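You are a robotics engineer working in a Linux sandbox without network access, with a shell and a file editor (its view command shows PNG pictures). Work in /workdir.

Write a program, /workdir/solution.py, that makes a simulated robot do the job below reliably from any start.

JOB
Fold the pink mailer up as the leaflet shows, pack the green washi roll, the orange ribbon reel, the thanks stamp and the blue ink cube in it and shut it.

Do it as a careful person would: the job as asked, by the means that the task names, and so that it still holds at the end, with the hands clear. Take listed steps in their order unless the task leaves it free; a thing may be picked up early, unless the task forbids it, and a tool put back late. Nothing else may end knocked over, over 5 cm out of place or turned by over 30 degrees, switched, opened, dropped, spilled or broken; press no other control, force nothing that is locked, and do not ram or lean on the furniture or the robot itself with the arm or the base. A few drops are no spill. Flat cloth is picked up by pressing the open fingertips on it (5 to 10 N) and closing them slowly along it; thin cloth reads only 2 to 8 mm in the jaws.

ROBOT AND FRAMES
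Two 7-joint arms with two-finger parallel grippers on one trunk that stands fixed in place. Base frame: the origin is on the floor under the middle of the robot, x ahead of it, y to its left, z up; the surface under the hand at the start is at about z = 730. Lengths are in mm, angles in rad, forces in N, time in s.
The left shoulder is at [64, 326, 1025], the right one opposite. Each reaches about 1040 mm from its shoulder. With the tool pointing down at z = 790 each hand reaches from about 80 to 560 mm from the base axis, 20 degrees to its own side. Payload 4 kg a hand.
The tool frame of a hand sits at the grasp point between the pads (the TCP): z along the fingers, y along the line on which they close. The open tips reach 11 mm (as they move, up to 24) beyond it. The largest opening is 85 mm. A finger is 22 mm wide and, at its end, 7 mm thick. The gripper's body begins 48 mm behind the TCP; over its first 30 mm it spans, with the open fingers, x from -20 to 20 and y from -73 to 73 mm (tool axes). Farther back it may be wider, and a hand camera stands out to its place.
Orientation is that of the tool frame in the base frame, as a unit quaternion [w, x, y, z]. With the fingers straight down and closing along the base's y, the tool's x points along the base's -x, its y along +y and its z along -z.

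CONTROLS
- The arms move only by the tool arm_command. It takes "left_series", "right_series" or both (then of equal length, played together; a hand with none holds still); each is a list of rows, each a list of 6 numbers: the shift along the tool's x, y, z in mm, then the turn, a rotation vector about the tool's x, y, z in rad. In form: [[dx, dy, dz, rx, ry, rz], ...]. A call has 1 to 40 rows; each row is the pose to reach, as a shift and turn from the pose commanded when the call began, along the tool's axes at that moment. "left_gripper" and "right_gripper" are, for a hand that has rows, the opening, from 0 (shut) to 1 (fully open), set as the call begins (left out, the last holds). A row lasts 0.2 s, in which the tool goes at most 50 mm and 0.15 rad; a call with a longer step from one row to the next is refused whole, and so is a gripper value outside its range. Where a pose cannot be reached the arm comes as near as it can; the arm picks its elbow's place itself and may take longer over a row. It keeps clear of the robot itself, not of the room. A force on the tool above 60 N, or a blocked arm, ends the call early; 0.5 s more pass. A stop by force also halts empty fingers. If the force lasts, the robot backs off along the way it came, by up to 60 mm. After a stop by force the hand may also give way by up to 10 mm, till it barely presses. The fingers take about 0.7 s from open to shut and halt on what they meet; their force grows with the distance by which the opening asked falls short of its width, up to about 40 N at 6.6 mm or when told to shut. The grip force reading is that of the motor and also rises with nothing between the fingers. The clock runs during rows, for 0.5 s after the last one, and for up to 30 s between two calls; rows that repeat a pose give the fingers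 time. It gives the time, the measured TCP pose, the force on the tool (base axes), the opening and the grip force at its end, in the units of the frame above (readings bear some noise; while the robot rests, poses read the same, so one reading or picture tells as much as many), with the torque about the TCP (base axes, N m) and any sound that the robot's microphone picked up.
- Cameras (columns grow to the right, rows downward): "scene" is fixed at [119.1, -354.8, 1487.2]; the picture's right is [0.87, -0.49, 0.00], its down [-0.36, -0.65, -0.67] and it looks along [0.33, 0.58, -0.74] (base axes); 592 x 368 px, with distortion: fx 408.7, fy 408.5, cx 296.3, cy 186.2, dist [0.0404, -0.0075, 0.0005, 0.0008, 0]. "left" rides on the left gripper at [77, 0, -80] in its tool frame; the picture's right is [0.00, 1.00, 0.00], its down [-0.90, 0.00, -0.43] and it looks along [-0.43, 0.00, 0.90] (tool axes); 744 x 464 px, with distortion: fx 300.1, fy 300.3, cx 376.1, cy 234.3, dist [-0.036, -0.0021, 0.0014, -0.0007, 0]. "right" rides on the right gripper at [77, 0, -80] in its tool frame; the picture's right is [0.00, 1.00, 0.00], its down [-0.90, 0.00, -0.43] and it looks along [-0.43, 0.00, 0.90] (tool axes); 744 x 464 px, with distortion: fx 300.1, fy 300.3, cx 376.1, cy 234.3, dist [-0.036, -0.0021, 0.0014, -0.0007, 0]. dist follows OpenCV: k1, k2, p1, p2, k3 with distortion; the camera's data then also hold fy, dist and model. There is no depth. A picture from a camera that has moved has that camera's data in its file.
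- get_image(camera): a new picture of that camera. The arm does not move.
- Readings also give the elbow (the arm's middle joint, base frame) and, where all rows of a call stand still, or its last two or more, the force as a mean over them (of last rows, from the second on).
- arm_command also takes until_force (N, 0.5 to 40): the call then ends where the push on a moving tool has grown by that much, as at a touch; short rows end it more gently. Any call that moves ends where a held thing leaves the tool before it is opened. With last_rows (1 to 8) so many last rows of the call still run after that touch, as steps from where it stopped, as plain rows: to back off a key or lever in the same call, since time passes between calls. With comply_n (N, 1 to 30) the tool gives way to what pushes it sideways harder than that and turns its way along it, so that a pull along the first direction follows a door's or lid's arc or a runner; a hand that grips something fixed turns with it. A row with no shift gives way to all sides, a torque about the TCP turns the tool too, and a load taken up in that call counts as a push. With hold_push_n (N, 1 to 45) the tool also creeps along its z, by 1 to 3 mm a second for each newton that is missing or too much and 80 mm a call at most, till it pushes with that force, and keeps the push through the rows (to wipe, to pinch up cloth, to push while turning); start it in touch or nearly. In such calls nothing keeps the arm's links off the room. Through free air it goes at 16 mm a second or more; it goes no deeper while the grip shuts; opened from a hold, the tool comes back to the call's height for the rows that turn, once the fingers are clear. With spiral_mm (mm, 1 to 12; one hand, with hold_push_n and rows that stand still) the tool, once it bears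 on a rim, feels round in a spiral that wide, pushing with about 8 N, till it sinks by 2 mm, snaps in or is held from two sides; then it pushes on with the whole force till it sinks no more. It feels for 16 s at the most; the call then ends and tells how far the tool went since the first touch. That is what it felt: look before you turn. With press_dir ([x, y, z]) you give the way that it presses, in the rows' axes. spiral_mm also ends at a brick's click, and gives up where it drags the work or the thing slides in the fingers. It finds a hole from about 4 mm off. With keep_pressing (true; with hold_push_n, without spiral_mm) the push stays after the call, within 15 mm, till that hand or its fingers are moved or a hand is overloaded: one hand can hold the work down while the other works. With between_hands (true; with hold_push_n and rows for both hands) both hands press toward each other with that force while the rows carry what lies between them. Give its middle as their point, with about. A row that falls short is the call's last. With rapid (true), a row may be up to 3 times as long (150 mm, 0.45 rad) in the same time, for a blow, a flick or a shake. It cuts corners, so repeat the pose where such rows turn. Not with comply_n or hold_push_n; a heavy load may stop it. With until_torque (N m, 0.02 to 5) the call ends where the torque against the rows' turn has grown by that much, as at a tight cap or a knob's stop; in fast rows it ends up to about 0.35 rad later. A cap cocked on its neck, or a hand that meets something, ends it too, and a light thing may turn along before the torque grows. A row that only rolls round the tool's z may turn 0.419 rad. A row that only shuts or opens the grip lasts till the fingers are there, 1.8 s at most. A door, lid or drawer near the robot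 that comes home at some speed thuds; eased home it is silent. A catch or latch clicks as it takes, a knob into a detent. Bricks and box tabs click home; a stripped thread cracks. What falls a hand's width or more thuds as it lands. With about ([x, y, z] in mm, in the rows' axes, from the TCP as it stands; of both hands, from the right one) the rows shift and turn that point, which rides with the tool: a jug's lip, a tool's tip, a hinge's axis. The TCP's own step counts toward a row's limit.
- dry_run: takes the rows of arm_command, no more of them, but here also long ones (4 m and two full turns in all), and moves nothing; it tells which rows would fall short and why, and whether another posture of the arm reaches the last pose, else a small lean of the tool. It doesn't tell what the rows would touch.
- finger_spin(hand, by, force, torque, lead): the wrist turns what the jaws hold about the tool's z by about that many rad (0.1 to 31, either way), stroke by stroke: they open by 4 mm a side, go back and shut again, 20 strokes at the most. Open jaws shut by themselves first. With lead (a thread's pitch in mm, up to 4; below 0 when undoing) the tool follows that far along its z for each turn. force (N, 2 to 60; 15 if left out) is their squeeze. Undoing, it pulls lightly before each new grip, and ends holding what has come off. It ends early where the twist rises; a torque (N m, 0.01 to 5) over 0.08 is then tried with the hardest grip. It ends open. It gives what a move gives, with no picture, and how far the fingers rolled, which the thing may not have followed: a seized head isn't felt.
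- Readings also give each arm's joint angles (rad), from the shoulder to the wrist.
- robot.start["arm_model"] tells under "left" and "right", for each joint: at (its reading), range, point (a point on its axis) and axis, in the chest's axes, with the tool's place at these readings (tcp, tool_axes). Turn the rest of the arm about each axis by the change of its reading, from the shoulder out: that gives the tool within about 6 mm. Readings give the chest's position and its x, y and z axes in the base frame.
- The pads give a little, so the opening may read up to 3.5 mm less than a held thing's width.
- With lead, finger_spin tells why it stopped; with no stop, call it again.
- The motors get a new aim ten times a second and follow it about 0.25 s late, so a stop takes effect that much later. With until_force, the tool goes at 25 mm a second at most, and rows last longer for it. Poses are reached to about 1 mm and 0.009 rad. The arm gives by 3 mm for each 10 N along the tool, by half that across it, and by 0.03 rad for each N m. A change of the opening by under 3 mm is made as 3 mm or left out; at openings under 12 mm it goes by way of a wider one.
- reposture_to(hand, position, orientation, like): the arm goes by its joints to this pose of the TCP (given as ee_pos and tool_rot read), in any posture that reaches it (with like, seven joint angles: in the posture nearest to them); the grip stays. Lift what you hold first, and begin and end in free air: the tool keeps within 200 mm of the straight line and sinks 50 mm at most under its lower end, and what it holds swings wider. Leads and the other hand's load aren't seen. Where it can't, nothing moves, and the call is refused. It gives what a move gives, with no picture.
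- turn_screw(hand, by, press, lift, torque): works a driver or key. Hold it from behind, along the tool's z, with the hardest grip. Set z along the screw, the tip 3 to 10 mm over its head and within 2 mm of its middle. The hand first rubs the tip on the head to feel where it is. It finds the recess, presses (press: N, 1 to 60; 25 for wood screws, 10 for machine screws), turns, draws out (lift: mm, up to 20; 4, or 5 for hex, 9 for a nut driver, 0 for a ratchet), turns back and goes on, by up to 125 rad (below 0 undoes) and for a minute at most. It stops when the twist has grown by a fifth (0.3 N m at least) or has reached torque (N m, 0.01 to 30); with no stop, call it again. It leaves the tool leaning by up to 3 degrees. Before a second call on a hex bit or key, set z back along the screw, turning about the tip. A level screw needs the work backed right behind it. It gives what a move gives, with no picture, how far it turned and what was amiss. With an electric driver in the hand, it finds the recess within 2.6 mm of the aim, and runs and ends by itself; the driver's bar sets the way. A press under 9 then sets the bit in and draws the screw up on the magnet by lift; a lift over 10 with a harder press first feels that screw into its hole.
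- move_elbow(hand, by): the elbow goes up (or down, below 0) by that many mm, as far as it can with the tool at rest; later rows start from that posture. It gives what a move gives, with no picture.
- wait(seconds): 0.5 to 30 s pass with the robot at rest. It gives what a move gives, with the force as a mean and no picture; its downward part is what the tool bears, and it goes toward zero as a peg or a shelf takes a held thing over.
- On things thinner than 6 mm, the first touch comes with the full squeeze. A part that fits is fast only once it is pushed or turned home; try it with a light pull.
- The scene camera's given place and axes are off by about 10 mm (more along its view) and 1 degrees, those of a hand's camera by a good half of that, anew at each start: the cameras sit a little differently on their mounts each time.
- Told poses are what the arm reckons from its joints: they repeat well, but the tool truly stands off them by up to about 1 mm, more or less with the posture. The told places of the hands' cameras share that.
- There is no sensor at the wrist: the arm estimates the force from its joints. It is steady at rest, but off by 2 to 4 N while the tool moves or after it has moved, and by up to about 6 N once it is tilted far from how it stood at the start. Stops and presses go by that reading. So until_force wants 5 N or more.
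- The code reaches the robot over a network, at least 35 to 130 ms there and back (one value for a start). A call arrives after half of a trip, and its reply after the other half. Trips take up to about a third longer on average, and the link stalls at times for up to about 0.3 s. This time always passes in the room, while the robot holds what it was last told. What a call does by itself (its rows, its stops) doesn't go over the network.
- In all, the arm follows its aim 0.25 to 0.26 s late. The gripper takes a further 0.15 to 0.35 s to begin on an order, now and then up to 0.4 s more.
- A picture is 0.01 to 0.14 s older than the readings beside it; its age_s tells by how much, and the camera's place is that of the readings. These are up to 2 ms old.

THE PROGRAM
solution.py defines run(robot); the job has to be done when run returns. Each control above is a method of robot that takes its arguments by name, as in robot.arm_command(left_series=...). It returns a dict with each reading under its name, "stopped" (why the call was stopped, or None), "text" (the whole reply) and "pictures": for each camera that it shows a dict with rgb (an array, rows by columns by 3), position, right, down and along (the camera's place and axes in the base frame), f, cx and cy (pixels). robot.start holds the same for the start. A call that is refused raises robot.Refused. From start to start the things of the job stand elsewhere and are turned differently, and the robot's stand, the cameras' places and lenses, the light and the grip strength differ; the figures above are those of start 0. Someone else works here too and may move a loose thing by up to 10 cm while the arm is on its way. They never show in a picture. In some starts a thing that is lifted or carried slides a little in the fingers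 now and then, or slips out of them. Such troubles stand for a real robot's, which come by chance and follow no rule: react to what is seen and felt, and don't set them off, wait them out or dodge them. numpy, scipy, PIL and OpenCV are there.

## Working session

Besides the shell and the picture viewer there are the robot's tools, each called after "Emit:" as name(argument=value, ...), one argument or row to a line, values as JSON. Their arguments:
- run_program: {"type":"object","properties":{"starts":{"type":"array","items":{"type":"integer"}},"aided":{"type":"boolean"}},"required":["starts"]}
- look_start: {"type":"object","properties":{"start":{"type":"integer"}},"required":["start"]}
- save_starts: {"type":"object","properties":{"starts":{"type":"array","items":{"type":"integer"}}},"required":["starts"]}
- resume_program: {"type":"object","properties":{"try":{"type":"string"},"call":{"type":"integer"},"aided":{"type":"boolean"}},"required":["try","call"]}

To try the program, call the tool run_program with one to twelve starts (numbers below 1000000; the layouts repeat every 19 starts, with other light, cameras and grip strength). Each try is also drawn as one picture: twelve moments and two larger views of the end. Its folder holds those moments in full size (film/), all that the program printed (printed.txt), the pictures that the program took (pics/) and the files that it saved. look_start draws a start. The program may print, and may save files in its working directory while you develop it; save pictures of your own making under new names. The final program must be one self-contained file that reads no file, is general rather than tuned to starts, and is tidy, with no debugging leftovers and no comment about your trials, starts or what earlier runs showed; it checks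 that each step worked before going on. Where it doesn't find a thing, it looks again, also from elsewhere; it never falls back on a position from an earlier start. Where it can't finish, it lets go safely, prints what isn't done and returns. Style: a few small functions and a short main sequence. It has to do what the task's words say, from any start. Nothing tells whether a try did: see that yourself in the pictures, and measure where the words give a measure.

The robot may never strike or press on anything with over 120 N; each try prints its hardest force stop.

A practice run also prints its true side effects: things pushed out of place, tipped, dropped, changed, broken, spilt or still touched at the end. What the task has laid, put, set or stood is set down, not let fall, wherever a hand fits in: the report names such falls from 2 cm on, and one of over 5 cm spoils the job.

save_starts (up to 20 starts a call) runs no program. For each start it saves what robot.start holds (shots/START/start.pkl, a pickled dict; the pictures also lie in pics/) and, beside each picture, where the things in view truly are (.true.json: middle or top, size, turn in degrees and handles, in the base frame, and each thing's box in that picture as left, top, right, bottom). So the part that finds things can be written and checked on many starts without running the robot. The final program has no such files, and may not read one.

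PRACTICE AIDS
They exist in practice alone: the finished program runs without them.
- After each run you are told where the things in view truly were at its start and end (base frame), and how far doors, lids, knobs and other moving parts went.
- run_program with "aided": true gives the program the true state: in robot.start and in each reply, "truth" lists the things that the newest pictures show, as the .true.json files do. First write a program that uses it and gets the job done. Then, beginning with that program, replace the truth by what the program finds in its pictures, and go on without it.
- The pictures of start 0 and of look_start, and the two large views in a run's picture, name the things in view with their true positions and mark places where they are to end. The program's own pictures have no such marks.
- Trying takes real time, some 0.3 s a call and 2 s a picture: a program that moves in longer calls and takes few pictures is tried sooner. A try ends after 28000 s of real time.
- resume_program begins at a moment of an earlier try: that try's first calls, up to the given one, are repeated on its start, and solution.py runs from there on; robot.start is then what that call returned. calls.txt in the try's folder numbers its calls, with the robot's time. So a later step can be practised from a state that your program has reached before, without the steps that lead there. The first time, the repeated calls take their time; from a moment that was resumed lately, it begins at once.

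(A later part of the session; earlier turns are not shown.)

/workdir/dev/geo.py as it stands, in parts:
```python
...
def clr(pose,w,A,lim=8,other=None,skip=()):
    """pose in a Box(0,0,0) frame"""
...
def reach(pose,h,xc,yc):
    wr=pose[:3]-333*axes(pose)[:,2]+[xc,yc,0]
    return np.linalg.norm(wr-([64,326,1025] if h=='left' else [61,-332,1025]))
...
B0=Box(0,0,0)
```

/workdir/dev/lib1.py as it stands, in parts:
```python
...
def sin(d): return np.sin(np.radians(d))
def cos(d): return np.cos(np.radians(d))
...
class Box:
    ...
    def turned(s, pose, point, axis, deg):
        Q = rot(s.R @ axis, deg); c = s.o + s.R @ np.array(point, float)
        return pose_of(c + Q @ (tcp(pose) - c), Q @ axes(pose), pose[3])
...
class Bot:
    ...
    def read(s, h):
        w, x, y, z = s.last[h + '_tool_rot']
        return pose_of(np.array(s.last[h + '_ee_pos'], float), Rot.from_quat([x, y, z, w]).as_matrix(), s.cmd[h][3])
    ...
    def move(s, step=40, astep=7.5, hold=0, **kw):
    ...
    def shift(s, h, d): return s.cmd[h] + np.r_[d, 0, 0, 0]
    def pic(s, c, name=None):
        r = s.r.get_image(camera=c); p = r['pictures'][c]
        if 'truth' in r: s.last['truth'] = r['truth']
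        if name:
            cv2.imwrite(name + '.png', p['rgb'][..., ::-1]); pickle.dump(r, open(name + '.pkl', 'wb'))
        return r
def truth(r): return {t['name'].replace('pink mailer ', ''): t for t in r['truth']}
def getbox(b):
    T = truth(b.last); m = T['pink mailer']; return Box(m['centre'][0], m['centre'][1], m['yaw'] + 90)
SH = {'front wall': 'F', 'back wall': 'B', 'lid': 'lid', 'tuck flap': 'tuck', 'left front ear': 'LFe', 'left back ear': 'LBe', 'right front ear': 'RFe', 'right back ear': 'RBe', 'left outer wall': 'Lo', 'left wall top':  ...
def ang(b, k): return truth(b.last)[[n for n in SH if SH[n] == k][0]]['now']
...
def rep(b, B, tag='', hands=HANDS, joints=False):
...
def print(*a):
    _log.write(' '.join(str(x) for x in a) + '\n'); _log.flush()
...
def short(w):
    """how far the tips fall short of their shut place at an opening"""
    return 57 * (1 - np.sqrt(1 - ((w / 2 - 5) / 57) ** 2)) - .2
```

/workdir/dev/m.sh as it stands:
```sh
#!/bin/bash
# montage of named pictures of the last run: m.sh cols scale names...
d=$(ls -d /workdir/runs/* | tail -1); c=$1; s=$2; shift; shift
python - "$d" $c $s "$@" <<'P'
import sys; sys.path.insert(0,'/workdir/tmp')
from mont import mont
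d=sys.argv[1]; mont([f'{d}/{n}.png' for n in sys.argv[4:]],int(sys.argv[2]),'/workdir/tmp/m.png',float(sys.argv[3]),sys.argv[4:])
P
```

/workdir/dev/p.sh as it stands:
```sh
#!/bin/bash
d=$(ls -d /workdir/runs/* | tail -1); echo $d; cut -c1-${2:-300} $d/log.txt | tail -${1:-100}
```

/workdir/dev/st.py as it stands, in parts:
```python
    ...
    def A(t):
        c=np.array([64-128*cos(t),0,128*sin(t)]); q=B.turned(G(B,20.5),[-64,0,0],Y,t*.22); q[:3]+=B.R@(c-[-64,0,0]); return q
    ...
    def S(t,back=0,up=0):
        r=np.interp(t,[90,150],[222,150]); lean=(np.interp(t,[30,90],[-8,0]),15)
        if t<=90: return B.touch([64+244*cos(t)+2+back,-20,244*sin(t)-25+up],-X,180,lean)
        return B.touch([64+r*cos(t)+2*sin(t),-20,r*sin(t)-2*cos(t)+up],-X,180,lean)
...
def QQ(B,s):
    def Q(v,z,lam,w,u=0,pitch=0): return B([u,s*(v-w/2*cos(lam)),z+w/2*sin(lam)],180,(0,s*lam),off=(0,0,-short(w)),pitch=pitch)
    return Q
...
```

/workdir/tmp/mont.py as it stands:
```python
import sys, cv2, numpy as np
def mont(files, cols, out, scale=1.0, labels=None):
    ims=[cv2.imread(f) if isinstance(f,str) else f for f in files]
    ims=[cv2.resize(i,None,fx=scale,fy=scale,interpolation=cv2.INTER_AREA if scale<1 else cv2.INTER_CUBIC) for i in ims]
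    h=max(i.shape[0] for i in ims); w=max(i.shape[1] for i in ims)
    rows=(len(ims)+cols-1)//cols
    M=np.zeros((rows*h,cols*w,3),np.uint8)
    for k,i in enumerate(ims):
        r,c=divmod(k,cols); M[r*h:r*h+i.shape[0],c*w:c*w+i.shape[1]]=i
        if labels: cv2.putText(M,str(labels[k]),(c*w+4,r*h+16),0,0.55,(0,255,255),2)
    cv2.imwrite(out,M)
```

```bash
cd /workdir; cat >> dev/st.py <<'E'
def lid_frame(b):
    """lid hinge (u, z) and the lid's lean toward the front"""
    Bk=ang(b,'B'); return 64+63*cos(Bk),1.5+63*sin(Bk),Bk+ang(b,'lid')-90
def let_go(b,h):
    s=1 if h=='left' else -1; B=getbox(b); Q=QQ(B,s)
    b.move(**{h:Q(99.5,18,0,10,22,37),h+'_gripper':22/85},hold=1)
    b.move(**{h:[Q(99.5,85,0,10,-25,37),B([-20,s*170,150],180,(-15,s*20))]}); rep(b,B,'let go',[h])
def wing(b,s):
    h='left' if s>0 else 'right'; B=getbox(b); u0,z0,th=lid_frame(b); z=138; uh=u0-(z-z0)*np.tan(np.radians(th))
    def W(u,v,w): return B([u+w/2,s*(v+8),z-6],90,(0,s*50),off=(0,0,-short(w)))   # u: inner face of the front finger, v: its innermost corner
    b.move(**{h:[W(uh-60,180,44),W(uh+25,175,44),W(uh+25,125,44)],h+'_gripper':44/85}); rep(b,B,'behind',joints=True)
    b.move(**{h:[W(uh+8*cos(f)-40*sin(f),87+40*cos(f)+2,44) for f in range(0,91,15)]},step=15); rep(b,B,'w90')
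    b.move(**{h:W(uh-39,50,44)},step=10); rep(b,B,'in')
    for w in (32,20,10,0):
        b.move(**{h:W(uh+4-max(w,6),50,max(w,6)),h+'_gripper':w/85},hold=2); rep(b,B,f'w{w}')
    b.pic('scene','wing'+h); b.pic(h,'wingh'+h)
    for w in (20,44,62):
        b.move(**{h:W(uh+6-w,50,w),h+'_gripper':w/85},hold=2); rep(b,B,f'w{w}')
    b.move(**{h:W(uh+6-62,150,62)}); rep(b,B,'rest')
E
cat > dev/e1.py <<'E'
def run(robot):
    b=Bot(robot); B=getbox(b); rep(b,B,'start')
    let_go(b,'left'); wing(b,1); b.pic('scene','end')
E
cat dev/lib1.py dev/st.py dev/e1.py > solution.py
cat > tmp/c3.py <<'E'
import sys; sys.path.insert(0,'/workdir/dev')
from geo import *
B=B0; A=dict(F=90,B=88,lid=7,LFe=90,LBe=90,RFe=90,RBe=90,Lo=90,Ro=90,Lt=85,Rt=85,Li=95,Ri=95)
z=138; uh=60
for s in (1,-1):
    K='Lw' if s>0 else 'Rw'
    def W(u,v,w): return B([u+w/2,s*(v+8),z-6],90,(0,s*50),off=(0,0,-short(w)))
    oth=(B([22,-s*94.5,16],180,pitch=37),10)
    for f in (0,45,90):
        p=W(uh+8*cos(f)-40*sin(f),87+40*cos(f)+2,44); print(s,f,clr(p,44,{**A,K:f},other=oth),reach(p,'left' if s>0 else 'right',490,290))
    p=W(uh-39,50,44); print(clr(p,44,{**A,K:133},other=oth))
    p=W(uh-6,50,10); print(clr(p,10,{**A,K:175},other=oth))
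E
python tmp/c3.py
```

```text
1 0 tip-Lw:-1 fing-Lw:-5 627.8586415054667
1 45 tip-Lw:2 fing-Lw:2 596.1320963960793
1 90 tip-lid:4 fing-lid:7 tip-Lw:2 fing-Lw:7 565.8920124983786
tip-lid:3 fing-lid:3 link-lid:3 fing-Lw:3 link-Lw:3 tip-Lw:0
tip-lid:2 fing-lid:2 link-lid:2 tip-Lw:1 fing-Lw:1 link-Lw:2
-1 0 tip-Rw:-1 fing-Rw:-5 570.5402365521475
-1 45 tip-Rw:1 fing-Rw:1 547.9326909041489
-1 90 tip-lid:4 fing-lid:7 tip-Rw:2 fing-Rw:7 546.0178180438393
tip-lid:3 fing-lid:3 link-lid:3 fing-Rw:3 link-Rw:3 tip-Rw:0
tip-lid:2 fing-lid:2 link-lid:2 tip-Rw:1 fing-Rw:1 link-Rw:2
```

Emit:
resume_program(
  try="runs/040_start0",
  call=130,
  aided=true,
)

```text
start 0: the program crashed; ended at 291 s after 2 calls; force stops 0; side effects: swap box right side is still touched; swap box right roll is still touched; swap box right inner is still touched; picture: runs/041_start0/film.png
truly, at the start (base frame, mm): pink mailer middle [412.0, 252.0, 731.0], turned -63.0 degrees; green washi roll middle [314.0, -5.0, 743.0], turned 75.0 degrees; pink mailer inside top [416.0, 254.0, 733.0], turned -63.0 degrees; orange ribbon reel middle [387.0, -114.0, 743.0], turned -125.0 degrees; thanks stamp middle [291.0, -88.0, 743.0], turned -99.0 degrees; blue ink cube middle [410.0, -31.0, 743.0], turned -111.0 degrees; pink mailer back wall middle [497.0, 296.0, 731.0], turned to -0.0 degrees (shut 90.0, open 0.0); teal t-shirt middle [588.0, -250.0, 763.0], its own corners (two of the hem, then the upper outer ends) [[509.0, -197.0, 732.0], [684.0, -177.0, 735.0], [655.0, -245.0, 731.0], [566.0, -253.0, 731.0]], the middle of its top edge [652.0, -267.0, 732.0], 18% lying open; pink mailer right back ear middle [553.0, 185.0, 731.0], turned to 0.0 degrees (shut 90.0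, open 0.0); pink mailer lid middle [581.0, 338.0, 731.0], turned to -0.0 degrees (shut 90.0, open 0.0); pink mailer right outer wall middle [472.0, 136.0, 731.0], turned to 0.0 degrees (shut 90.0, open 0.0); pink mailer left back ear middle [439.0, 405.0, 731.0], turned to 0.0 degrees (shut 90.0, open 0.0); pink mailer left outer wall middle [353.0, 367.0, 731.0], turned to 0.0 degrees (shut 90.0, open 0.0); pink mailer front wall middle [328.0, 208.0, 731.0], turned to 0.0 degrees (shut 90.0, open 0.0); pink mailer right lid wing middle [632.0, 241.0, 731.0], turned to 0.0 degrees (shut 90.0, open 0.0); pink mailer right wall top middle [488.0, 105.0, 731.0], turned to 0.0 degrees (shut 90.0, open 0.0)
truly, at the end (base frame, mm): pink mailer middle [489.0, 290.0, 732.0], turned -90.0 degrees; green washi roll middle [314.0, -5.0, 743.0], turned 75.0 degrees; orange ribbon reel middle [387.0, -114.0, 743.0], turned -125.0 degrees; thanks stamp middle [291.0, -88.0, 743.0], turned -99.0 degrees; blue ink cube middle [410.0, -31.0, 743.0], turned -111.0 degrees; pink mailer left wall top middle [489.0, 386.0, 795.0], turned to 78.5 degrees (shut 90.0, open 0.0); pink mailer right outer wall middle [490.0, 192.0, 765.0], turned to 89.6 degrees (shut 90.0, open 0.0); pink mailer left inner wall middle [489.0, 382.0, 765.0], turned to 100.7 degrees (shut 90.0, open 0.0); pink mailer left outer wall middle [489.0, 389.0, 763.0], turned to 89.7 degrees (shut 90.0, open 0.0); pink mailer right wall top middle [490.0, 195.0, 796.0], turned to 87.1 degrees (shut 90.0, open 0.0); pink mailer left front ear middle [454.0, 385.0, 762.0], turned to 89.6 degrees (shut 90.0, open 0.0); pink mailer right front ear middle [455.0, 195.0, 763.0], turned to 89.6 degrees (shut 90.0,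 open 0.0); pink mailer left back ear middle [525.0, 386.0, 763.0], turned to 89.6 degrees (shut 90.0, open 0.0); pink mailer left lid wing middle [548.0, 402.0, 858.0], turned to -0.3 degrees (shut 90.0, open 0.0); pink mailer right lid wing middle [549.0, 181.0, 860.0], turned to 0.6 degrees (shut 90.0, open 0.0); pink mailer back wall middle [554.0, 291.0, 764.0], turned to 88.8 degrees (shut 90.0, open 0.0)
truly, parts that move: pink mailer back wall turns from 90 (shut) to 0 (open) degrees: -0 at the start, -0 to 88.8 on the way, 88.8 at the end; pink mailer right back ear turns from 90 (shut) to 0 (open) degrees: 0 at the start, 0 to 90 on the way, 89.6 at the end; pink mailer lid turns from 90 (shut) to 0 (open) degrees: -0 at the start, -0 to 6.6 on the way, 6.6 at the end; pink mailer right outer wall turns from 90 (shut) to 0 (open) degrees: 0 at the start, 0 to 90.5 on the way, 89.6 at the end; pink mailer left back ear turns from 90 (shut) to 0 (open) degrees: 0 at the start, 0 to 90.1 on the way, 89.6 at the end; pink mailer left outer wall turns from 90 (shut) to 0 (open) degrees: 0 at the start, 0 to 90.5 on the way, 89.7 at the end; pink mailer front wall turns from 90 (shut) to 0 (open) degrees: 0 at the start, 0 to 91 on the way, 91 at the end; pink mailer right lid wing turns from 90 (shut) to 0 (open) degrees: 0 at the start, 0 to 0.6 on the way, 0.6 at the end
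Traceback (most recent call last):
  File "solution.py", line 303, in run
    let_go(b,'left'); wing(b,1); b.pic('scene','end')
                      ~~~~^^^^^
  File "solution.py", line 290, in wing
    h='left' if s>0 else 'right'; B=getbox(b); u0,z0,th=lid_frame(b); z=138; uh=u0-(z-z0)*np.tan(np.radians(th))
                                                        ~~~~~~~~~^^^
  File "solution.py", line 284, in lid_frame
    Bk=ang(b,'B'); return 64+63*cos(Bk),1.5+63*sin(Bk),Bk+ang(b,'lid')-90
  File "solution.py", line 97, in ang
    def ang(b, k): return truth(b.last)[[n for n in SH if SH[n] == k][0]]['now']
                          ~~~~~~~~~~~~~^^^^^^^^^^^^^^^^^^^^^^^^^^^^^^^^^^
KeyError: 'back wall'
```

```bash
cd /workdir; python - <<'E'
import re
s=open('dev/lib1.py').read()
s=s.replace("def truth(r): return {t['name'].replace('pink mailer ', ''): t for t in r['truth']}","_T = {}\ndef truth(r): _T.update({t['name'].replace('pink mailer ', ''): t for t in r.get('truth', [])}); return _T")
s=s.replace("def ang(b, k): return truth(b.last)[[n for n in SH if SH[n] == k][0]]['now']","def ang(b, k): return truth(b.last).get([n for n in SH if SH[n] == k][0], {'now': {'B': 89, 'lid': 6}.get(k)})['now']")
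open('dev/lib1.py','w').write(s)
E
cat dev/lib1.py dev/st.py dev/e1.py > solution.py
```

```text
(no output)
```

Emit:
resume_program(
  try="runs/040_start0",
  call=130,
  aided=true,
)

```text
start 0: the program ran to its end; ended at 310 s after 16 calls; force stops 0; side effects: swap box right side is still touched; swap box right roll is still touched; swap box right inner is still touched; picture: runs/042_start0/film.png
truly, at the start (base frame, mm): pink mailer middle [412.0, 252.0, 731.0], turned -63.0 degrees; green washi roll middle [314.0, -5.0, 743.0], turned 75.0 degrees; pink mailer inside top [416.0, 254.0, 733.0], turned -63.0 degrees; orange ribbon reel middle [387.0, -114.0, 743.0], turned -125.0 degrees; thanks stamp middle [291.0, -88.0, 743.0], turned -99.0 degrees; blue ink cube middle [410.0, -31.0, 743.0], turned -111.0 degrees; pink mailer back wall middle [497.0, 296.0, 731.0], turned to -0.0 degrees (shut 90.0, open 0.0); teal t-shirt middle [588.0, -250.0, 763.0], its own corners (two of the hem, then the upper outer ends) [[509.0, -197.0, 732.0], [684.0, -177.0, 735.0], [655.0, -245.0, 731.0], [566.0, -253.0, 731.0]], the middle of its top edge [652.0, -267.0, 732.0], 18% lying open; pink mailer right back ear middle [553.0, 185.0, 731.0], turned to 0.0 degrees (shut 90.0, open 0.0); pink mailer lid middle [581.0, 338.0, 731.0], turned to -0.0 degrees (shut 90.0, open 0.0); pink mailer right outer wall middle [472.0, 136.0, 731.0], turned to 0.0 degrees (shut 90.0, open 0.0); pink mailer left back ear middle [439.0, 405.0, 731.0], turned to 0.0 degrees (shut 90.0, open 0.0); pink mailer left outer wall middle [353.0, 367.0, 731.0], turned to 0.0 degrees (shut 90.0, open 0.0); pink mailer front wall middle [328.0, 208.0,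 731.0], turned to 0.0 degrees (shut 90.0, open 0.0); pink mailer right lid wing middle [632.0, 241.0, 731.0], turned to 0.0 degrees (shut 90.0, open 0.0); pink mailer right wall top middle [488.0, 105.0, 731.0], turned to 0.0 degrees (shut 90.0, open 0.0)
truly, at the end (base frame, mm): pink mailer middle [489.0, 290.0, 732.0], turned -89.0 degrees; green washi roll middle [314.0, -5.0, 743.0], turned 75.0 degrees; pink mailer inside top [493.0, 290.0, 734.0], turned -89.0 degrees; orange ribbon reel middle [387.0, -114.0, 743.0], turned -125.0 degrees; thanks stamp middle [291.0, -88.0, 743.0], turned -99.0 degrees; blue ink cube middle [410.0, -31.0, 743.0], turned -111.0 degrees; pink mailer right inner wall middle [490.0, 198.0, 765.0], turned to 94.0 degrees (shut 90.0, open 0.0); pink mailer right outer wall middle [490.0, 192.0, 765.0], turned to 89.6 degrees (shut 90.0, open 0.0); pink mailer right wall top middle [490.0, 195.0, 796.0], turned to 86.4 degrees (shut 90.0, open 0.0); pink mailer right front ear middle [455.0, 195.0, 763.0], turned to 89.6 degrees (shut 90.0, open 0.0); pink mailer left lid wing middle [532.0, 402.0, 855.0], turned to 3.4 degrees (shut 90.0, open 0.0); pink mailer right lid wing middle [535.0, 181.0, 857.0], turned to 0.5 degrees (shut 90.0, open 0.0); pink mailer back wall middle [553.0, 291.0, 764.0], turned to 88.9 degrees (shut 90.0, open 0.0); pink mailer left wall top middle [488.0, 386.0, 795.0], turned to 82.9 degrees (shut 90.0, open 0.0); pink mailer front wall middle [425.0, 289.0, 763.0], turned to 90.4 degrees (shut 90.0, open 0.0); pink mailer left back ear middle [524.0, 386.0, 763.0], turned to 89.6 degrees (shut 90.0, open 0.0)
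truly, parts that move: pink mailer back wall turns from 90 (shut) to 0 (open) degrees: -0 at the start, -0 to 91.2 on the way, 88.9 at the end; pink mailer right back ear turns from 90 (shut) to 0 (open) degrees: 0 at the start, 0 to 0 on the way, 0 at the end; pink mailer lid turns from 90 (shut) to 0 (open) degrees: -0 at the start, -0 to 41.3 on the way, 41.3 at the end; pink mailer right outer wall turns from 90 (shut) to 0 (open) degrees: 0 at the start, 0 to 90.3 on the way, 89.6 at the end; pink mailer left back ear turns from 90 (shut) to 0 (open) degrees: 0 at the start, 0 to 89.6 on the way, 89.6 at the end; pink mailer left outer wall turns from 90 (shut) to 0 (open) degrees: 0 at the start, 0 to 89.8 on the way, 89.7 at the end; pink mailer front wall turns from 90 (shut) to 0 (open) degrees: 0 at the start, 0 to 90.4 on the way, 90.4 at the end; pink mailer right lid wing turns from 90 (shut) to 0 (open) degrees: 0 at the start, 0 to 0.6 on the way, 0.5 at the end
```

```bash
cd /workdir; dev/p.sh; dev/m.sh 3 0.7 wingleft winghleft end
```

```text
/workdir/runs/042_start0
[start] t=286 l:(22,95,16) e(0,0,0) F(0,1,-0) w10 r:(24,-95,17) e(0,0,0) F(-2,-0,-0) w10 | box(0,0,2) y0 t0 B=89 LFe=90 RFe=90 Lo=90 Lt=80 Li=100 Ro=90 Rt=87 Ri=93 
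  TEXT ['left hand out of reach, approached as far as the arm can: row 2 (row 2: joint 4, 5 at its end (1 is at the shoulder); short by 28.0 mm and 0.0 rad)']
STOPPED None
[let go] t=291 l:(9,95,41) e(-0,0,-0) F(-0,0,-1) w22 | box(0,0,2) y0 t0 Lt=78 
[behind] t=295 l:(106,132,129) e(0,0,0) F(-1,-2,-1) w44 q[-1.   1.5 -1.5  1.  -2.6 -1.5  1.6] r:(24,-95,17) e(-0,1,-0) F(-1,2,-1) w9 q[1.4 1.1 0.6 1.3 0.  0.5 1.9] | box(0,0,2) y0 t0 F=90 lid=7 
[w90] t=298 l:(42,96,132) e(1,1,1) F(2,4,1) w45 r:(22,-96,16) e(-2,-1,-1) F(-2,-1,-0) w10 | box(-4,-2,2) y2 t1 B=91 lid=26 Lt=82 Li=99 Lw=13 
[in] t=299 l:(42,58,133) e(-0,2,2) F(1,5,4) w45 r:(25,-99,15) e(1,-4,-2) F(-0,-2,-4) w10 | box(1,-4,2) y1 t0 lid=36 Lt=83 Lw=-1 
[w32] t=300 l:(45,58,136) e(-2,0,5) F(-4,3,8) w33 r:(26,-100,15) e(2,-5,-2) F(0,-1,-4) w9 | box(4,-5,2) y-1 t0 lid=34 Lw=1 
[w20] t=301 l:(51,59,139) e(-3,1,7) F(-8,3,14) w21 r:(27,-100,15) e(3,-5,-2) F(2,-1,-4) w10 | box(7,-5,2) y-2 t0 B=89 lid=32 Lt=82 Lw=3 
[w10] t=303 l:(55,59,142) e(-3,1,10) F(-8,2,18) w11 r:(27,-100,16) e(3,-4,-1) F(3,-1,-3) w10 | box(6,-4,2) y-2 t1 B=86 lid=34 Lw=4 
[w0] t=304 l:(57,58,145) e(-3,0,13) F(-11,2,24) r:(26,-100,16) e(2,-4,-1) F(4,-1,-2) w10 | box(6,-4,3) y-2 t1 B=84 lid=31 Lw=6 
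[w20] t=305 l:(53,59,137) e(-2,1,5) F(-5,3,10) w21 r:(27,-100,15) e(3,-5,-1) F(2,-2,-2) w10 | box(7,-5,2) y-2 t0 B=86 lid=37 Lw=3 
[w44] t=307 l:(43,56,132) e(0,-1,1) F(1,-1,0) w44 r:(23,-93,17) e(-1,2,0) F(-3,2,-3) w10 | box(-2,1,3) y1 t1 B=89 lid=39 Lw=1 
[w62] t=308 l:(35,53,130) e(1,-1,2) F(3,-0,2) w62 r:(21,-92,17) e(-3,4,0) F(-7,2,-0) w10 | box(-7,2,3) y3 t1 lid=41 Lw=-1 
[rest] t=310 l:(35,153,129) e(0,0,0) F(-2,-1,-1) w62 r:(24,-95,17) e(-0,1,-0) F(-1,3,0) w10 | box(0,0,2) y1 t0 LBe=90 Lt=83 Lw=3 
```

View /workdir/tmp/m.png

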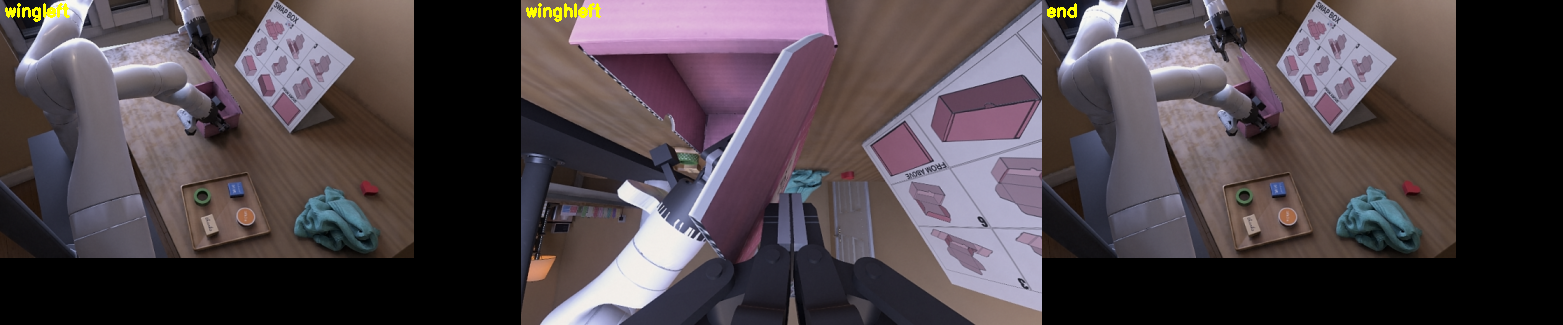

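```bash
cd /workdir; python - <<'E'
s=open('dev/st.py').read()
s=s.replace("[Q(99.5,85,0,10,-25,37),B([-20,s*170,150],180,(-15,s*20))]","[Q(99.5,30,0,10,8,25),Q(99.5,85,0,10,-5,10),B([-20,s*170,130],180,(-10,s*20))]")
s=s.replace("z=138; uh=","z=104; uh=")
s=s.replace("b.move(**{h:W(uh-39,50,44)},step=10); rep(b,B,'in')","b.move(**{h:W(uh-38,70,44)},step=10); rep(b,B,'in');b.move(**{h:W(uh-33,50,40),h+'_gripper':40/85},step=10); rep(b,B,'in')")
s=s.replace("for w in (32,20,10,0):\n        b.move(**{h:W(uh+4","for w in (30,20,10,0):\n        b.move(**{h:W(uh+4")
open('dev/st.py','w').write(s)
E
cat dev/lib1.py dev/st.py dev/e1.py > solution.py
```

```text
(no output)
```

Emit:
resume_program(
  try="runs/040_start0",
  call=130,
  aided=true,
)

```text
start 0: the program ran to its end; ended at 311 s after 17 calls; force stops 0; side effects: swap box right side is still touched; swap box right roll is still touched; swap box right inner is still touched; picture: runs/043_start0/film.png
truly, at the start (base frame, mm): pink mailer middle [412.0, 252.0, 731.0], turned -63.0 degrees; green washi roll middle [314.0, -5.0, 743.0], turned 75.0 degrees; pink mailer inside top [416.0, 254.0, 733.0], turned -63.0 degrees; orange ribbon reel middle [387.0, -114.0, 743.0], turned -125.0 degrees; thanks stamp middle [291.0, -88.0, 743.0], turned -99.0 degrees; blue ink cube middle [410.0, -31.0, 743.0], turned -111.0 degrees; pink mailer back wall middle [497.0, 296.0, 731.0], turned to -0.0 degrees (shut 90.0, open 0.0); teal t-shirt middle [588.0, -250.0, 763.0], its own corners (two of the hem, then the upper outer ends) [[509.0, -197.0, 732.0], [684.0, -177.0, 735.0], [655.0, -245.0, 731.0], [566.0, -253.0, 731.0]], the middle of its top edge [652.0, -267.0, 732.0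], 18% lying open; pink mailer right back ear middle [553.0, 185.0, 731.0], turned to 0.0 degrees (shut 90.0, open 0.0); pink mailer lid middle [581.0, 338.0, 731.0], turned to -0.0 degrees (shut 90.0, open 0.0); pink mailer right outer wall middle [472.0, 136.0, 731.0], turned to 0.0 degrees (shut 90.0, open 0.0); pink mailer left back ear middle [439.0, 405.0, 731.0], turned to 0.0 degrees (shut 90.0, open 0.0); pink mailer left outer wall middle [353.0, 367.0, 731.0], turned to 0.0 degrees (shut 90.0, open 0.0); pink mailer front wall middle [328.0, 208.0, 731.0], turned to 0.0 degrees (shut 90.0, open 0.0); pink mailer right lid wing middle [632.0, 241.0, 731.0], turned to 0.0 degrees (shut 90.0, open 0.0); pink mailer right wall top middle [488.0, 105.0, 731.0], turned to 0.0 degrees (shut 90.0, open 0.0)
truly, at the end (base frame, mm): pink mailer middle [489.0, 290.0, 733.0], turned -90.0 degrees; green washi roll middle [314.0, -5.0, 743.0], turned 75.0 degrees; orange ribbon reel middle [387.0, -114.0, 743.0], turned -125.0 degrees; thanks stamp middle [291.0, -88.0, 743.0], turned -99.0 degrees; blue ink cube middle [410.0, -31.0, 743.0], turned -111.0 degrees; pink mailer right inner wall middle [490.0, 199.0, 765.0], turned to 93.6 degrees (shut 90.0, open 0.0); pink mailer right outer wall middle [490.0, 192.0, 765.0], turned to 89.6 degrees (shut 90.0, open 0.0); pink mailer right back ear middle [525.0, 196.0, 763.0], turned to 89.6 degrees (shut 90.0, open 0.0); pink mailer right wall top middle [490.0, 196.0, 796.0], turned to 86.9 degrees (shut 90.0, open 0.0); pink mailer right front ear middle [455.0, 195.0, 763.0], turned to 89.6 degrees (shut 90.0, open 0.0); pink mailer left lid wing middle [522.0, 376.0, 856.0], turned to 94.9 degrees (shut 90.0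, open 0.0); pink mailer left wall top middle [489.0, 386.0, 796.0], turned to 78.5 degrees (shut 90.0, open 0.0); pink mailer right lid wing middle [547.0, 181.0, 860.0], turned to 0.5 degrees (shut 90.0, open 0.0); pink mailer back wall middle [553.0, 291.0, 764.0], turned to 89.8 degrees (shut 90.0, open 0.0); pink mailer left outer wall middle [489.0, 389.0, 764.0], turned to 89.7 degrees (shut 90.0, open 0.0); pink mailer left inner wall middle [489.0, 382.0, 765.0], turned to 100.8 degrees (shut 90.0, open 0.0)
truly, parts that move: pink mailer back wall turns from 90 (shut) to 0 (open) degrees: -0 at the start, -0 to 90.5 on the way, 89.8 at the end; pink mailer right back ear turns from 90 (shut) to 0 (open) degrees: 0 at the start, 0 to 89.6 on the way, 89.6 at the end; pink mailer lid turns from 90 (shut) to 0 (open) degrees: -0 at the start, -0 to 9.8 on the way, 7.6 at the end; pink mailer right outer wall turns from 90 (shut) to 0 (open) degrees: 0 at the start, 0 to 90.3 on the way, 89.6 at the end; pink mailer left back ear turns from 90 (shut) to 0 (open) degrees: 0 at the start, 0 to 0 on the way, 0 at the end; pink mailer left outer wall turns from 90 (shut) to 0 (open) degrees: 0 at the start, 0 to 89.8 on the way, 89.7 at the end; pink mailer front wall turns from 90 (shut) to 0 (open) degrees: 0 at the start, 0 to 90.4 on the way, 90.4 at the end; pink mailer right lid wing turns from 90 (shut) to 0 (open) degrees: 0 at the start, 0 to 0.6 on the way, 0.5 at the end
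```

```bash
cd /workdir; dev/p.sh; dev/m.sh 3 0.7 wingleft winghleft end
```

```text
/workdir/runs/043_start0
[start] t=286 l:(22,95,16) e(0,0,0) F(0,1,-0) w10 r:(24,-95,17) e(0,0,0) F(-2,-0,-0) w10 | box(0,0,2) y0 t0 B=89 LFe=90 RFe=90 Lo=90 Lt=80 Li=100 Ro=90 Rt=87 Ri=93 
[let go] t=290 l:(-20,170,130) e(-0,0,0) F(-0,-0,-1) w22 | box(0,0,2) y0 t0 F=90 lid=7 Lt=79 
[behind] t=296 l:(109,132,97) e(1,1,1) F(-2,-1,-1) w44 q[-0.4  1.1  0.3  1.1 -0.9  1.7 -0.7] r:(24,-95,17) e(-0,1,0) F(-1,3,0) w9 q[1.4 1.1 0.6 1.3 0.  0.5 1.9] | box(0,0,2) y0 t0 
[w90] t=298 l:(43,97,97) e(-0,1,0) F(0,2,-1) w44 r:(24,-95,18) e(-0,1,1) F(-2,-1,2) w9 | box(0,0,6) y1 t1 B=90 Lw=82 
[in] t=299 l:(46,78,97) e(0,1,1) F(-1,2,-2) w44 r:(24,-95,17) e(0,-0,0) F(0,-1,1) w9 | box(0,0,5) y1 t1 lid=10 Lw=113 
[in] t=300 l:(49,58,97) e(0,1,-0) F(-1,0,-1) w40 r:(24,-95,16) e(0,0,-0) F(1,1,-1) w9 | box(1,0,4) y0 t1 lid=8 Lw=140 
[w30] t=302 l:(50,58,98) e(-0,1,0) F(-3,-0,-1) w31 r:(24,-95,16) e(0,1,-0) F(1,1,-2) w9 | box(1,0,3) y0 t0 B=90 lid=5 Lw=144 
[w20] t=303 l:(55,59,98) e(-0,1,0) F(-2,-0,-1) w20 r:(24,-95,16) e(0,0,-0) F(2,1,-0) w9 | box(1,0,2) y0 t0 lid=3 Lw=154 
[w10] t=304 l:(61,59,99) e(0,1,1) F(-2,-0,-1) w10 r:(24,-95,16) e(-0,1,-0) F(2,2,0) w9 | box(0,0,2) y0 t0 B=89 Lw=169 
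[w0] t=306 l:(62,59,99) e(-1,1,1) F(-2,-1,-1) w8 r:(24,-95,17) e(-0,1,-0) F(0,2,-2) w9 | box(0,0,2) y0 t0 lid=2 Lw=172 
[w20] t=307 l:(58,59,99) e(0,1,1) F(-3,-1,-2) w20 r:(24,-95,16) e(0,0,-0) F(1,2,-2) w9 | box(1,0,3) y0 t0 lid=5 RBe=90 Lw=156 
[w44] t=308 l:(45,57,97) e(-0,1,0) F(-1,-1,-1) w44 r:(24,-95,17) e(0,1,-0) F(-1,1,-1) w9 | box(0,0,3) y0 t0 lid=8 Lw=135 
[w62] t=310 l:(37,54,95) e(0,1,0) F(-1,-1,-1) w62 r:(24,-95,17) e(0,1,-0) F(-2,2,-0) w9 | box(1,0,3) y0 t0 Lw=109 
[rest] t=311 l:(37,154,95) e(0,0,1) F(-2,-2,-2) w62 r:(24,-95,17) e(-0,1,0) F(-1,2,0) w9 | box(0,0,3) y0 t0 B=90 Lw=95 
```

View /workdir/tmp/m.png

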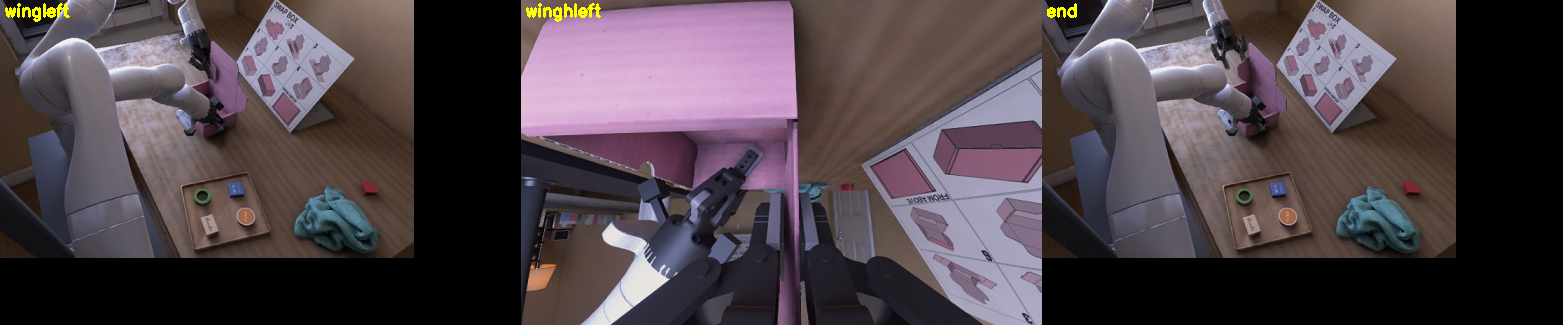

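```bash
cd /workdir
python - <<'E'
s=open('dev/st.py').read()
s=s.replace("return B([u+w/2,s*(v+8),z-6],90,(0,s*50)","return B([u+w/2,s*(v+8),z-6],90*s,(0,s*50)")
open('dev/st.py','w').write(s)
E
cat >> dev/st.py <<'E'
def WG(B,s,z,w=10): return B([-28,s*95,z],180,(-12,0),off=(0,0,-short(w)))
def grip_wall(b,s):
    h='left' if s>0 else 'right'; B=getbox(b)
    b.move(**{h:[B([-50,s*190,130],180,(-12,s*15)),WG(B,s,95),WG(B,s,36)],h+'_gripper':.4})
    b.move(**{h:b.cmd[h],h+'_gripper':0}); rep(b,B,'gripped')
def leave_wall(b,s):
    h='left' if s>0 else 'right'; B=getbox(b)
    b.move(**{h:b.cmd[h],h+'_gripper':.35})
    b.move(**{h:[WG(B,s,95),B([-50,s*230,160],180,(-12,s*20))]}); rep(b,B,'left wall')
def TW(B,uh,zh,th,f,back=0,r=24):
    return B.turned(B([uh,-42-back*sin(45),zh+r+back*cos(45)],-90,(0,-45)),[uh,0,zh],-Y,th+f)
def tuck(b,top=95):
    B=getbox(b); u0,z0,th=lid_frame(b); uh,zh=u0-125*sin(th),z0+125*cos(th); T=lambda f,back=0:TW(B,uh,zh,th,f,back)
    b.move(right=[T(0,130)+[-60,0,0,90,0,0],T(0,80),T(0)],right_gripper=.6); rep(b,B,'at tuck',joints=True)
    b.move(right=T(0),right_gripper=0); rep(b,B,'pinch')
    b.move(right=[T(f) for f in range(10,51,10)]); rep(b,B,'twist')
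    b.move(right=[T(f) for f in np.linspace(60,top,5)]); rep(b,B,'twist',joints=True); b.pic('scene','twist')
    b.move(right=[T(f) for f in np.linspace(top-10,50,5)]); rep(b,B,'back')
    b.move(right=b.cmd['right'],right_gripper=.4); b.move(right=[T(50,70),B([-30,-210,150],-90,(-10,-50))]); rep(b,B,'rest')
def SD(B,L,lean,w=44,v=0,side=32):
    """the rear fingertip's inner corner at L=(u,z), the jaws' line tilted by lean"""
    p=B([L[0],v,L[1]],-90,(0,-side),off=(-11,w/2,-short(w)))
    return B.turned(p,[L[0],0,L[1]],Y,lean)
def LP(th,r): return np.array([64-r*sin(th)+1.5*cos(th),64.5+r*cos(th)+1.5*sin(th)])
def close_lid(b):
    B=getbox(b); th=lid_frame(b)[2]; S=lambda L,lean:SD(B,L,lean)
    b.move(right=[B([-30,-200,230],-90,(0,-35)),S(LP(th,185)+[8,0],0),S(LP(th,165)+[8,0],0)],right_gripper=44/85); rep(b,B,'over',joints=True)
    b.move(right=[S(LP(th,145)+[8,0],3),S(LP(th,120)+[4,0],10)],step=15); rep(b,B,'in')
    b.move(right=[S(LP(th,103),22-th),S(LP(th+3,88),33-th-3)],step=15); rep(b,B,'seated',joints=True); b.pic('right','seated')
    for t0,t1 in ((th+6,22),(26,40),(44,56),(60,69)):
        b.move(right=[S(LP(t,88),33-t) for t in np.linspace(t0,t1,4)],step=15); rep(b,B,f'lid{t1}')
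    b.pic('right','lid69')
    b.move(right=[S(LP(72,98),-27),S(LP(80,108),-15)],step=15); rep(b,B,'lid80',joints=True)
    b.move(right=[S(LP(93,108),-15)],step=10); rep(b,B,'lid93')
    b.move(right=[b.shift('right',[0,0,40]),b.shift('right',[-20,-20,100])]); rep(b,B,'done'); b.pic('right','done')
E
cat > dev/e1.py <<'E'
def run(robot):
    b=Bot(robot); B=getbox(b); rep(b,B,'start'); C=Box(450,210,0)
    b.move(left=b.shift('left',[-60,60,40]))
    b.move(right=QQ(C,-1)(99.5,16,0,10,22,37),left=b.shift('left',[-40,-80,0]),step=30); rep(b,C,'dragged',joints=True)
    grip_wall(b,1); let_go(b,'right'); tuck(b); wing(b,-1); leave_wall(b,1); b.pic('scene','pre'); close_lid(b); b.pic('scene','end')
E
cat dev/lib1.py dev/st.py dev/e1.py > solution.py
cat > tmp/c3.py <<'E'
import sys; sys.path.insert(0,'/workdir/dev')
from geo import *
exec(open('/workdir/dev/st.py').read())
B=B0; A=dict(F=90,B=90,lid=5,LFe=90,LBe=90,RFe=90,RBe=90,Lo=90,Ro=90,Lt=85,Rt=85,Li=95,Ri=95,Lw=95)
oth=(WG(B,1,36),10); print(clr(*oth,A),reach(oth[0],'left',450,210),reach(WG(B,-1,36),'right',450,210))
th=5; uh,zh=64-125*sin(th),64.5+125*cos(th)
for f in (0,45,80,95):
    p=TW(B,uh,zh,th,f); print(f,p,clr(p,3,{**A,'tuck':f},other=oth),reach(p,'right',450,210))
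A['Rw']=93
for L,lean,t,f in ((LP(5,165)+[8,0],0,5,47),(LP(5,145)+[8,0],3,5,60),(LP(5,120)+[4,0],10,5,85),(LP(5,103),17,5,100),(LP(8,88),25,8,110),(LP(40,88),-7,40,110),(LP(69,88),-36,69,110),(LP(72,98),-27,72,103),(LP(80,108),-15,80,97),(LP(90,108),-15,90,90)):
    p=SD(B,L,lean); print(t,p,clr(p,44,{**A,'tuck':f,'lid':t}),round(reach(p,'right',450,210)))
E
python tmp/c3.py
```

```text
tip-LFe:3 fing-LFe:3 tip-Lo:1 fing-Lo:0 link-Lo:7 fing-Lt:-0 link-Lt:6 tip-Li:-0 fing-Li:-0 link-Li:6 blk-Lw:-4 297.12046394545945 537.949730962738
0 [ 51.  -42.  942.9 -87.9  -3.9 -45. ] tip-tuck:-0 fing-tuck:-0 link-tuck:2 518.852983712947
45 [ 34.7 -42.  934.5 -68.1 -38.3 -50. ] tip-tuck:-0 fing-tuck:-0 link-tuck:2 364.5421351338868
80 [ 29.2 -42.  921.1 -48.4 -61.  -61.3] tip-tuck:-0 fing-tuck:-0 link-tuck:2 332.63453659533224
95 [ 29.5 -42.  914.9 -37.5 -68.1 -69.2] tip-tuck:-0 fing-tuck:-0 link-tuck:2 357.2126655010632
5 [ 81.1  -8.1 951.1 -90.   -0.  -32. ]  626
5 [ 82.4  -8.1 930.1 -90.9   2.7 -32. ] tip-lid:7 tip-tuck:7 632
5 [ 79.3  -8.1 902.6 -92.9   8.9 -32.1] tip-lid:-4 fing-lid:-7 tip-tuck:-1 fing-tuck:-7 648
5 [ 75.3  -8.1 883.3 -94.9  15.2 -32.4] tip-lid:-3 fing-lid:-7 link-lid:-0 fing-tuck:-4 link-tuck:-0 666
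8 [ 69.9  -8.1 865.4 -97.3  22.3 -32.9] tip-lid:-4 fing-lid:-7 link-lid:-5 fing-tuck:7 link-tuck:-5 687
40 [ 31.4  -8.1 857.8 -88.   -6.3 -32.1] tip-lid:-4 fing-lid:-7 link-lid:-5 fing-tuck:7 link-tuck:-5 538
69 [  4.8  -8.1 834.  -79.4 -32.  -34. ] tip-lid:-4 fing-lid:-7 link-lid:-5 fing-tuck:7 link-tuck:-5 426
72 [ -5.6  -8.1 829.2 -82.1 -24.1 -33.1] tip-lid:-4 fing-lid:-6 link-lid:1 fing-tuck:6 link-tuck:1 443
80 [-18.8  -8.1 812.8 -85.7 -13.4 -32.3] tip-lid:-2 fing-lid:-5 fing-tuck:2 469
90 [-20.7  -8.1 794.1 -85.7 -13.4 -32.3] fing-F:6 tip-lid:-2 fing-lid:-5 fing-tuck:3 465
```

```bash
cd /workdir; sed -i 's/off=(-11,w\/2,-short(w))/off=(11,-w\/2,-short(w))/; s/return B(\[-28,s\*95,z\],180,(-12,0)/return B([-28-(z-36)*.36,s*95,z],180,(-20,0)/' dev/st.py; python tmp/c3.py; cat dev/lib1.py dev/st.py dev/e1.py > solution.py
```

```text
tip-LFe:3 fing-LFe:3 tip-Lo:1 fing-Lo:0 link-Lo:5 fing-Lt:-0 link-Lt:3 tip-Li:-0 fing-Li:-0 link-Li:3 250.845356539174 513.5802042784833
0 [ 51.  -42.  942.9 -87.9  -3.9 -45. ] tip-tuck:-0 fing-tuck:-0 link-tuck:2 518.852983712947
45 [ 34.7 -42.  934.5 -68.1 -38.3 -50. ] tip-tuck:-0 fing-tuck:-0 link-tuck:2 364.5421351338868
80 [ 29.2 -42.  921.1 -48.4 -61.  -61.3] tip-tuck:-0 fing-tuck:-0 link-tuck:2 332.63453659533224
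95 [ 29.5 -42.  914.9 -37.5 -68.1 -69.2] tip-tuck:-0 fing-tuck:-0 link-tuck:2 357.2126655010632
5 [ 37.1  10.6 962.8 -90.   -0.  -32. ] tip-tuck:4 610
5 [ 39.1  10.6 944.  -90.9   2.7 -32. ] tip-tuck:1 fing-tuck:4 615
5 [ 38.   10.6 921.7 -92.9   8.9 -32.1] tip-lid:4 fing-lid:6 tip-tuck:2 fing-tuck:6 631
5 [ 36.6  10.6 907.3 -94.9  15.2 -32.4] tip-lid:1 fing-lid:2 tip-tuck:1 fing-tuck:5 650
8 [ 34.9  10.6 894.6 -97.3  22.3 -32.9] tip-lid:1 fing-lid:4 tip-tuck:-1 fing-tuck:3 673
40 [-13.7  10.6 864.  -88.   -6.3 -32.1] tip-lid:1 fing-lid:4 tip-tuck:-1 fing-tuck:3 521
69 [-37.6  10.6 817.6 -79.4 -32.  -34. ] tip-F:5 fing-F:4 tip-lid:1 fing-lid:4 tip-tuck:-1 fing-tuck:3 420
72 [-50.1  10.6 819.6 -82.1 -24.1 -33.1] tip-lid:2 fing-lid:4 434
80 [-64.3  10.6 812.7 -85.7 -13.4 -32.3] tip-lid:1 fing-lid:6 457
90 [-66.2  10.6 794.  -85.7 -13.4 -32.3] tip-lid:1 fing-lid:6 453
```

```bash
cd /workdir; sed -i 's/C=Box(450,210,0)/C=Box(465,200,0)/' dev/e1.py; sed -i 's/v=0,side=32/v=0,side=36/' dev/st.py; cat dev/lib1.py dev/st.py dev/e1.py > solution.py
```

```text
(no output)
```

Emit:
resume_program(
  try="runs/043_start0",
  call=147,
  aided=true,
)

```text
start 0: the program ran to its end; ended at 387 s after 46 calls; force stops 0; side effects: swap box flap is still touched; picture: runs/044_start0/film.png
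truly, at the start (base frame, mm): pink mailer middle [412.0, 252.0, 731.0], turned -63.0 degrees; green washi roll middle [314.0, -5.0, 743.0], turned 75.0 degrees; pink mailer inside top [416.0, 254.0, 733.0], turned -63.0 degrees; orange ribbon reel middle [387.0, -114.0, 743.0], turned -125.0 degrees; thanks stamp middle [291.0, -88.0, 743.0], turned -99.0 degrees; blue ink cube middle [410.0, -31.0, 743.0], turned -111.0 degrees; pink mailer back wall middle [497.0, 296.0, 731.0], turned to -0.0 degrees (shut 90.0, open 0.0); teal t-shirt middle [588.0, -250.0, 763.0], its own corners (two of the hem, then the upper outer ends) [[509.0, -197.0, 732.0], [684.0, -177.0, 735.0], [655.0, -245.0, 731.0], [566.0, -253.0, 731.0]], the middle of its top edge [652.0, -267.0, 732.0], 18% lying open; pink mailer right back ear middle [553.0, 185.0, 731.0], turned to 0.0 degrees (shut 90.0, open 0.0); pink mailer lid middle [581.0, 338.0, 731.0], turned to -0.0 degrees (shut 90.0, open 0.0); pink mailer right outer wall middle [472.0, 136.0, 731.0], turned to 0.0 degrees (shut 90.0, open 0.0); pink mailer left back ear middle [439.0, 405.0, 731.0], turned to 0.0 degrees (shut 90.0, open 0.0); pink mailer left outer wall middle [353.0, 367.0, 731.0], turned to 0.0 degrees (shut 90.0, open 0.0); pink mailer front wall middle [328.0, 208.0, 731.0], turned to 0.0 degrees (shut 90.0, open 0.0); pink mailer right lid wing middle [632.0, 241.0, 731.0], turned to 0.0 degrees (shut 90.0, open 0.0); pink mailer right wall top middle [488.0, 105.0, 731.0], turned to 0.0 degrees (shut 90.0, open 0.0)
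truly, at the end (base frame, mm): pink mailer middle [464.0, 191.0, 731.0], turned -91.0 degrees; green washi roll middle [314.0, -5.0, 743.0], turned 75.0 degrees; pink mailer inside top [468.0, 191.0, 733.0], turned -91.0 degrees; orange ribbon reel middle [387.0, -114.0, 743.0], turned -125.0 degrees; thanks stamp middle [291.0, -88.0, 743.0], turned -99.0 degrees; blue ink cube middle [410.0, -31.0, 743.0], turned -111.0 degrees; pink mailer tuck flap middle [404.0, 192.0, 886.0], turned to -2.6 degrees (shut 90.0, open 0.0); pink mailer lid middle [476.0, 191.0, 832.0], turned to 52.5 degrees (shut 90.0, open 0.0); pink mailer right lid wing middle [460.0, 104.0, 813.0], turned to 89.5 degrees (shut 90.0, open 0.0); pink mailer front wall middle [400.0, 192.0, 763.0], turned to 90.3 degrees (shut 90.0, open 0.0); pink mailer left lid wing middle [462.0, 276.0, 813.0], turned to 94.9 degrees (shut 90.0, open 0.0); pink mailer right wall top middle [463.0, 96.0, 795.0], turned to 85.0 degrees (shut 90.0, open 0.0); pink mailer left wall top middle [465.0, 286.0, 795.0], turned to 75.8 degrees (shut 90.0, open 0.0); pink mailer right outer wall middle [463.0, 92.0, 763.0], turned to 89.6 degrees (shut 90.0, open 0.0); pink mailer left front ear middle [430.0, 286.0, 762.0], turned to 89.6 degrees (shut 90.0, open 0.0); pink mailer left inner wall middle [465.0, 282.0, 765.0], turned to 103.3 degrees (shut 90.0, open 0.0)
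truly, parts that move: pink mailer back wall turns from 90 (shut) to 0 (open) degrees: -0 at the start, -0 to 91.2 on the way, 91.1 at the end; pink mailer right back ear turns from 90 (shut) to 0 (open) degrees: 0 at the start, 0 to 0 on the way, 0 at the end; pink mailer lid turns from 90 (shut) to 0 (open) degrees: -0 at the start, -0 to 88.5 on the way, 52.5 at the end; pink mailer right outer wall turns from 90 (shut) to 0 (open) degrees: 0 at the start, 0 to 90.3 on the way, 89.6 at the end; pink mailer left back ear turns from 90 (shut) to 0 (open) degrees: 0 at the start, 0 to 0 on the way, 0 at the end; pink mailer left outer wall turns from 90 (shut) to 0 (open) degrees: 0 at the start, 0 to 90.3 on the way, 89.7 at the end; pink mailer front wall turns from 90 (shut) to 0 (open) degrees: 0 at the start, 0 to 90.4 on the way, 90.3 at the end; pink mailer right lid wing turns from 90 (shut) to 0 (open) degrees: 0 at the start, 0 to 172 on the way, 89.5 at the end
```

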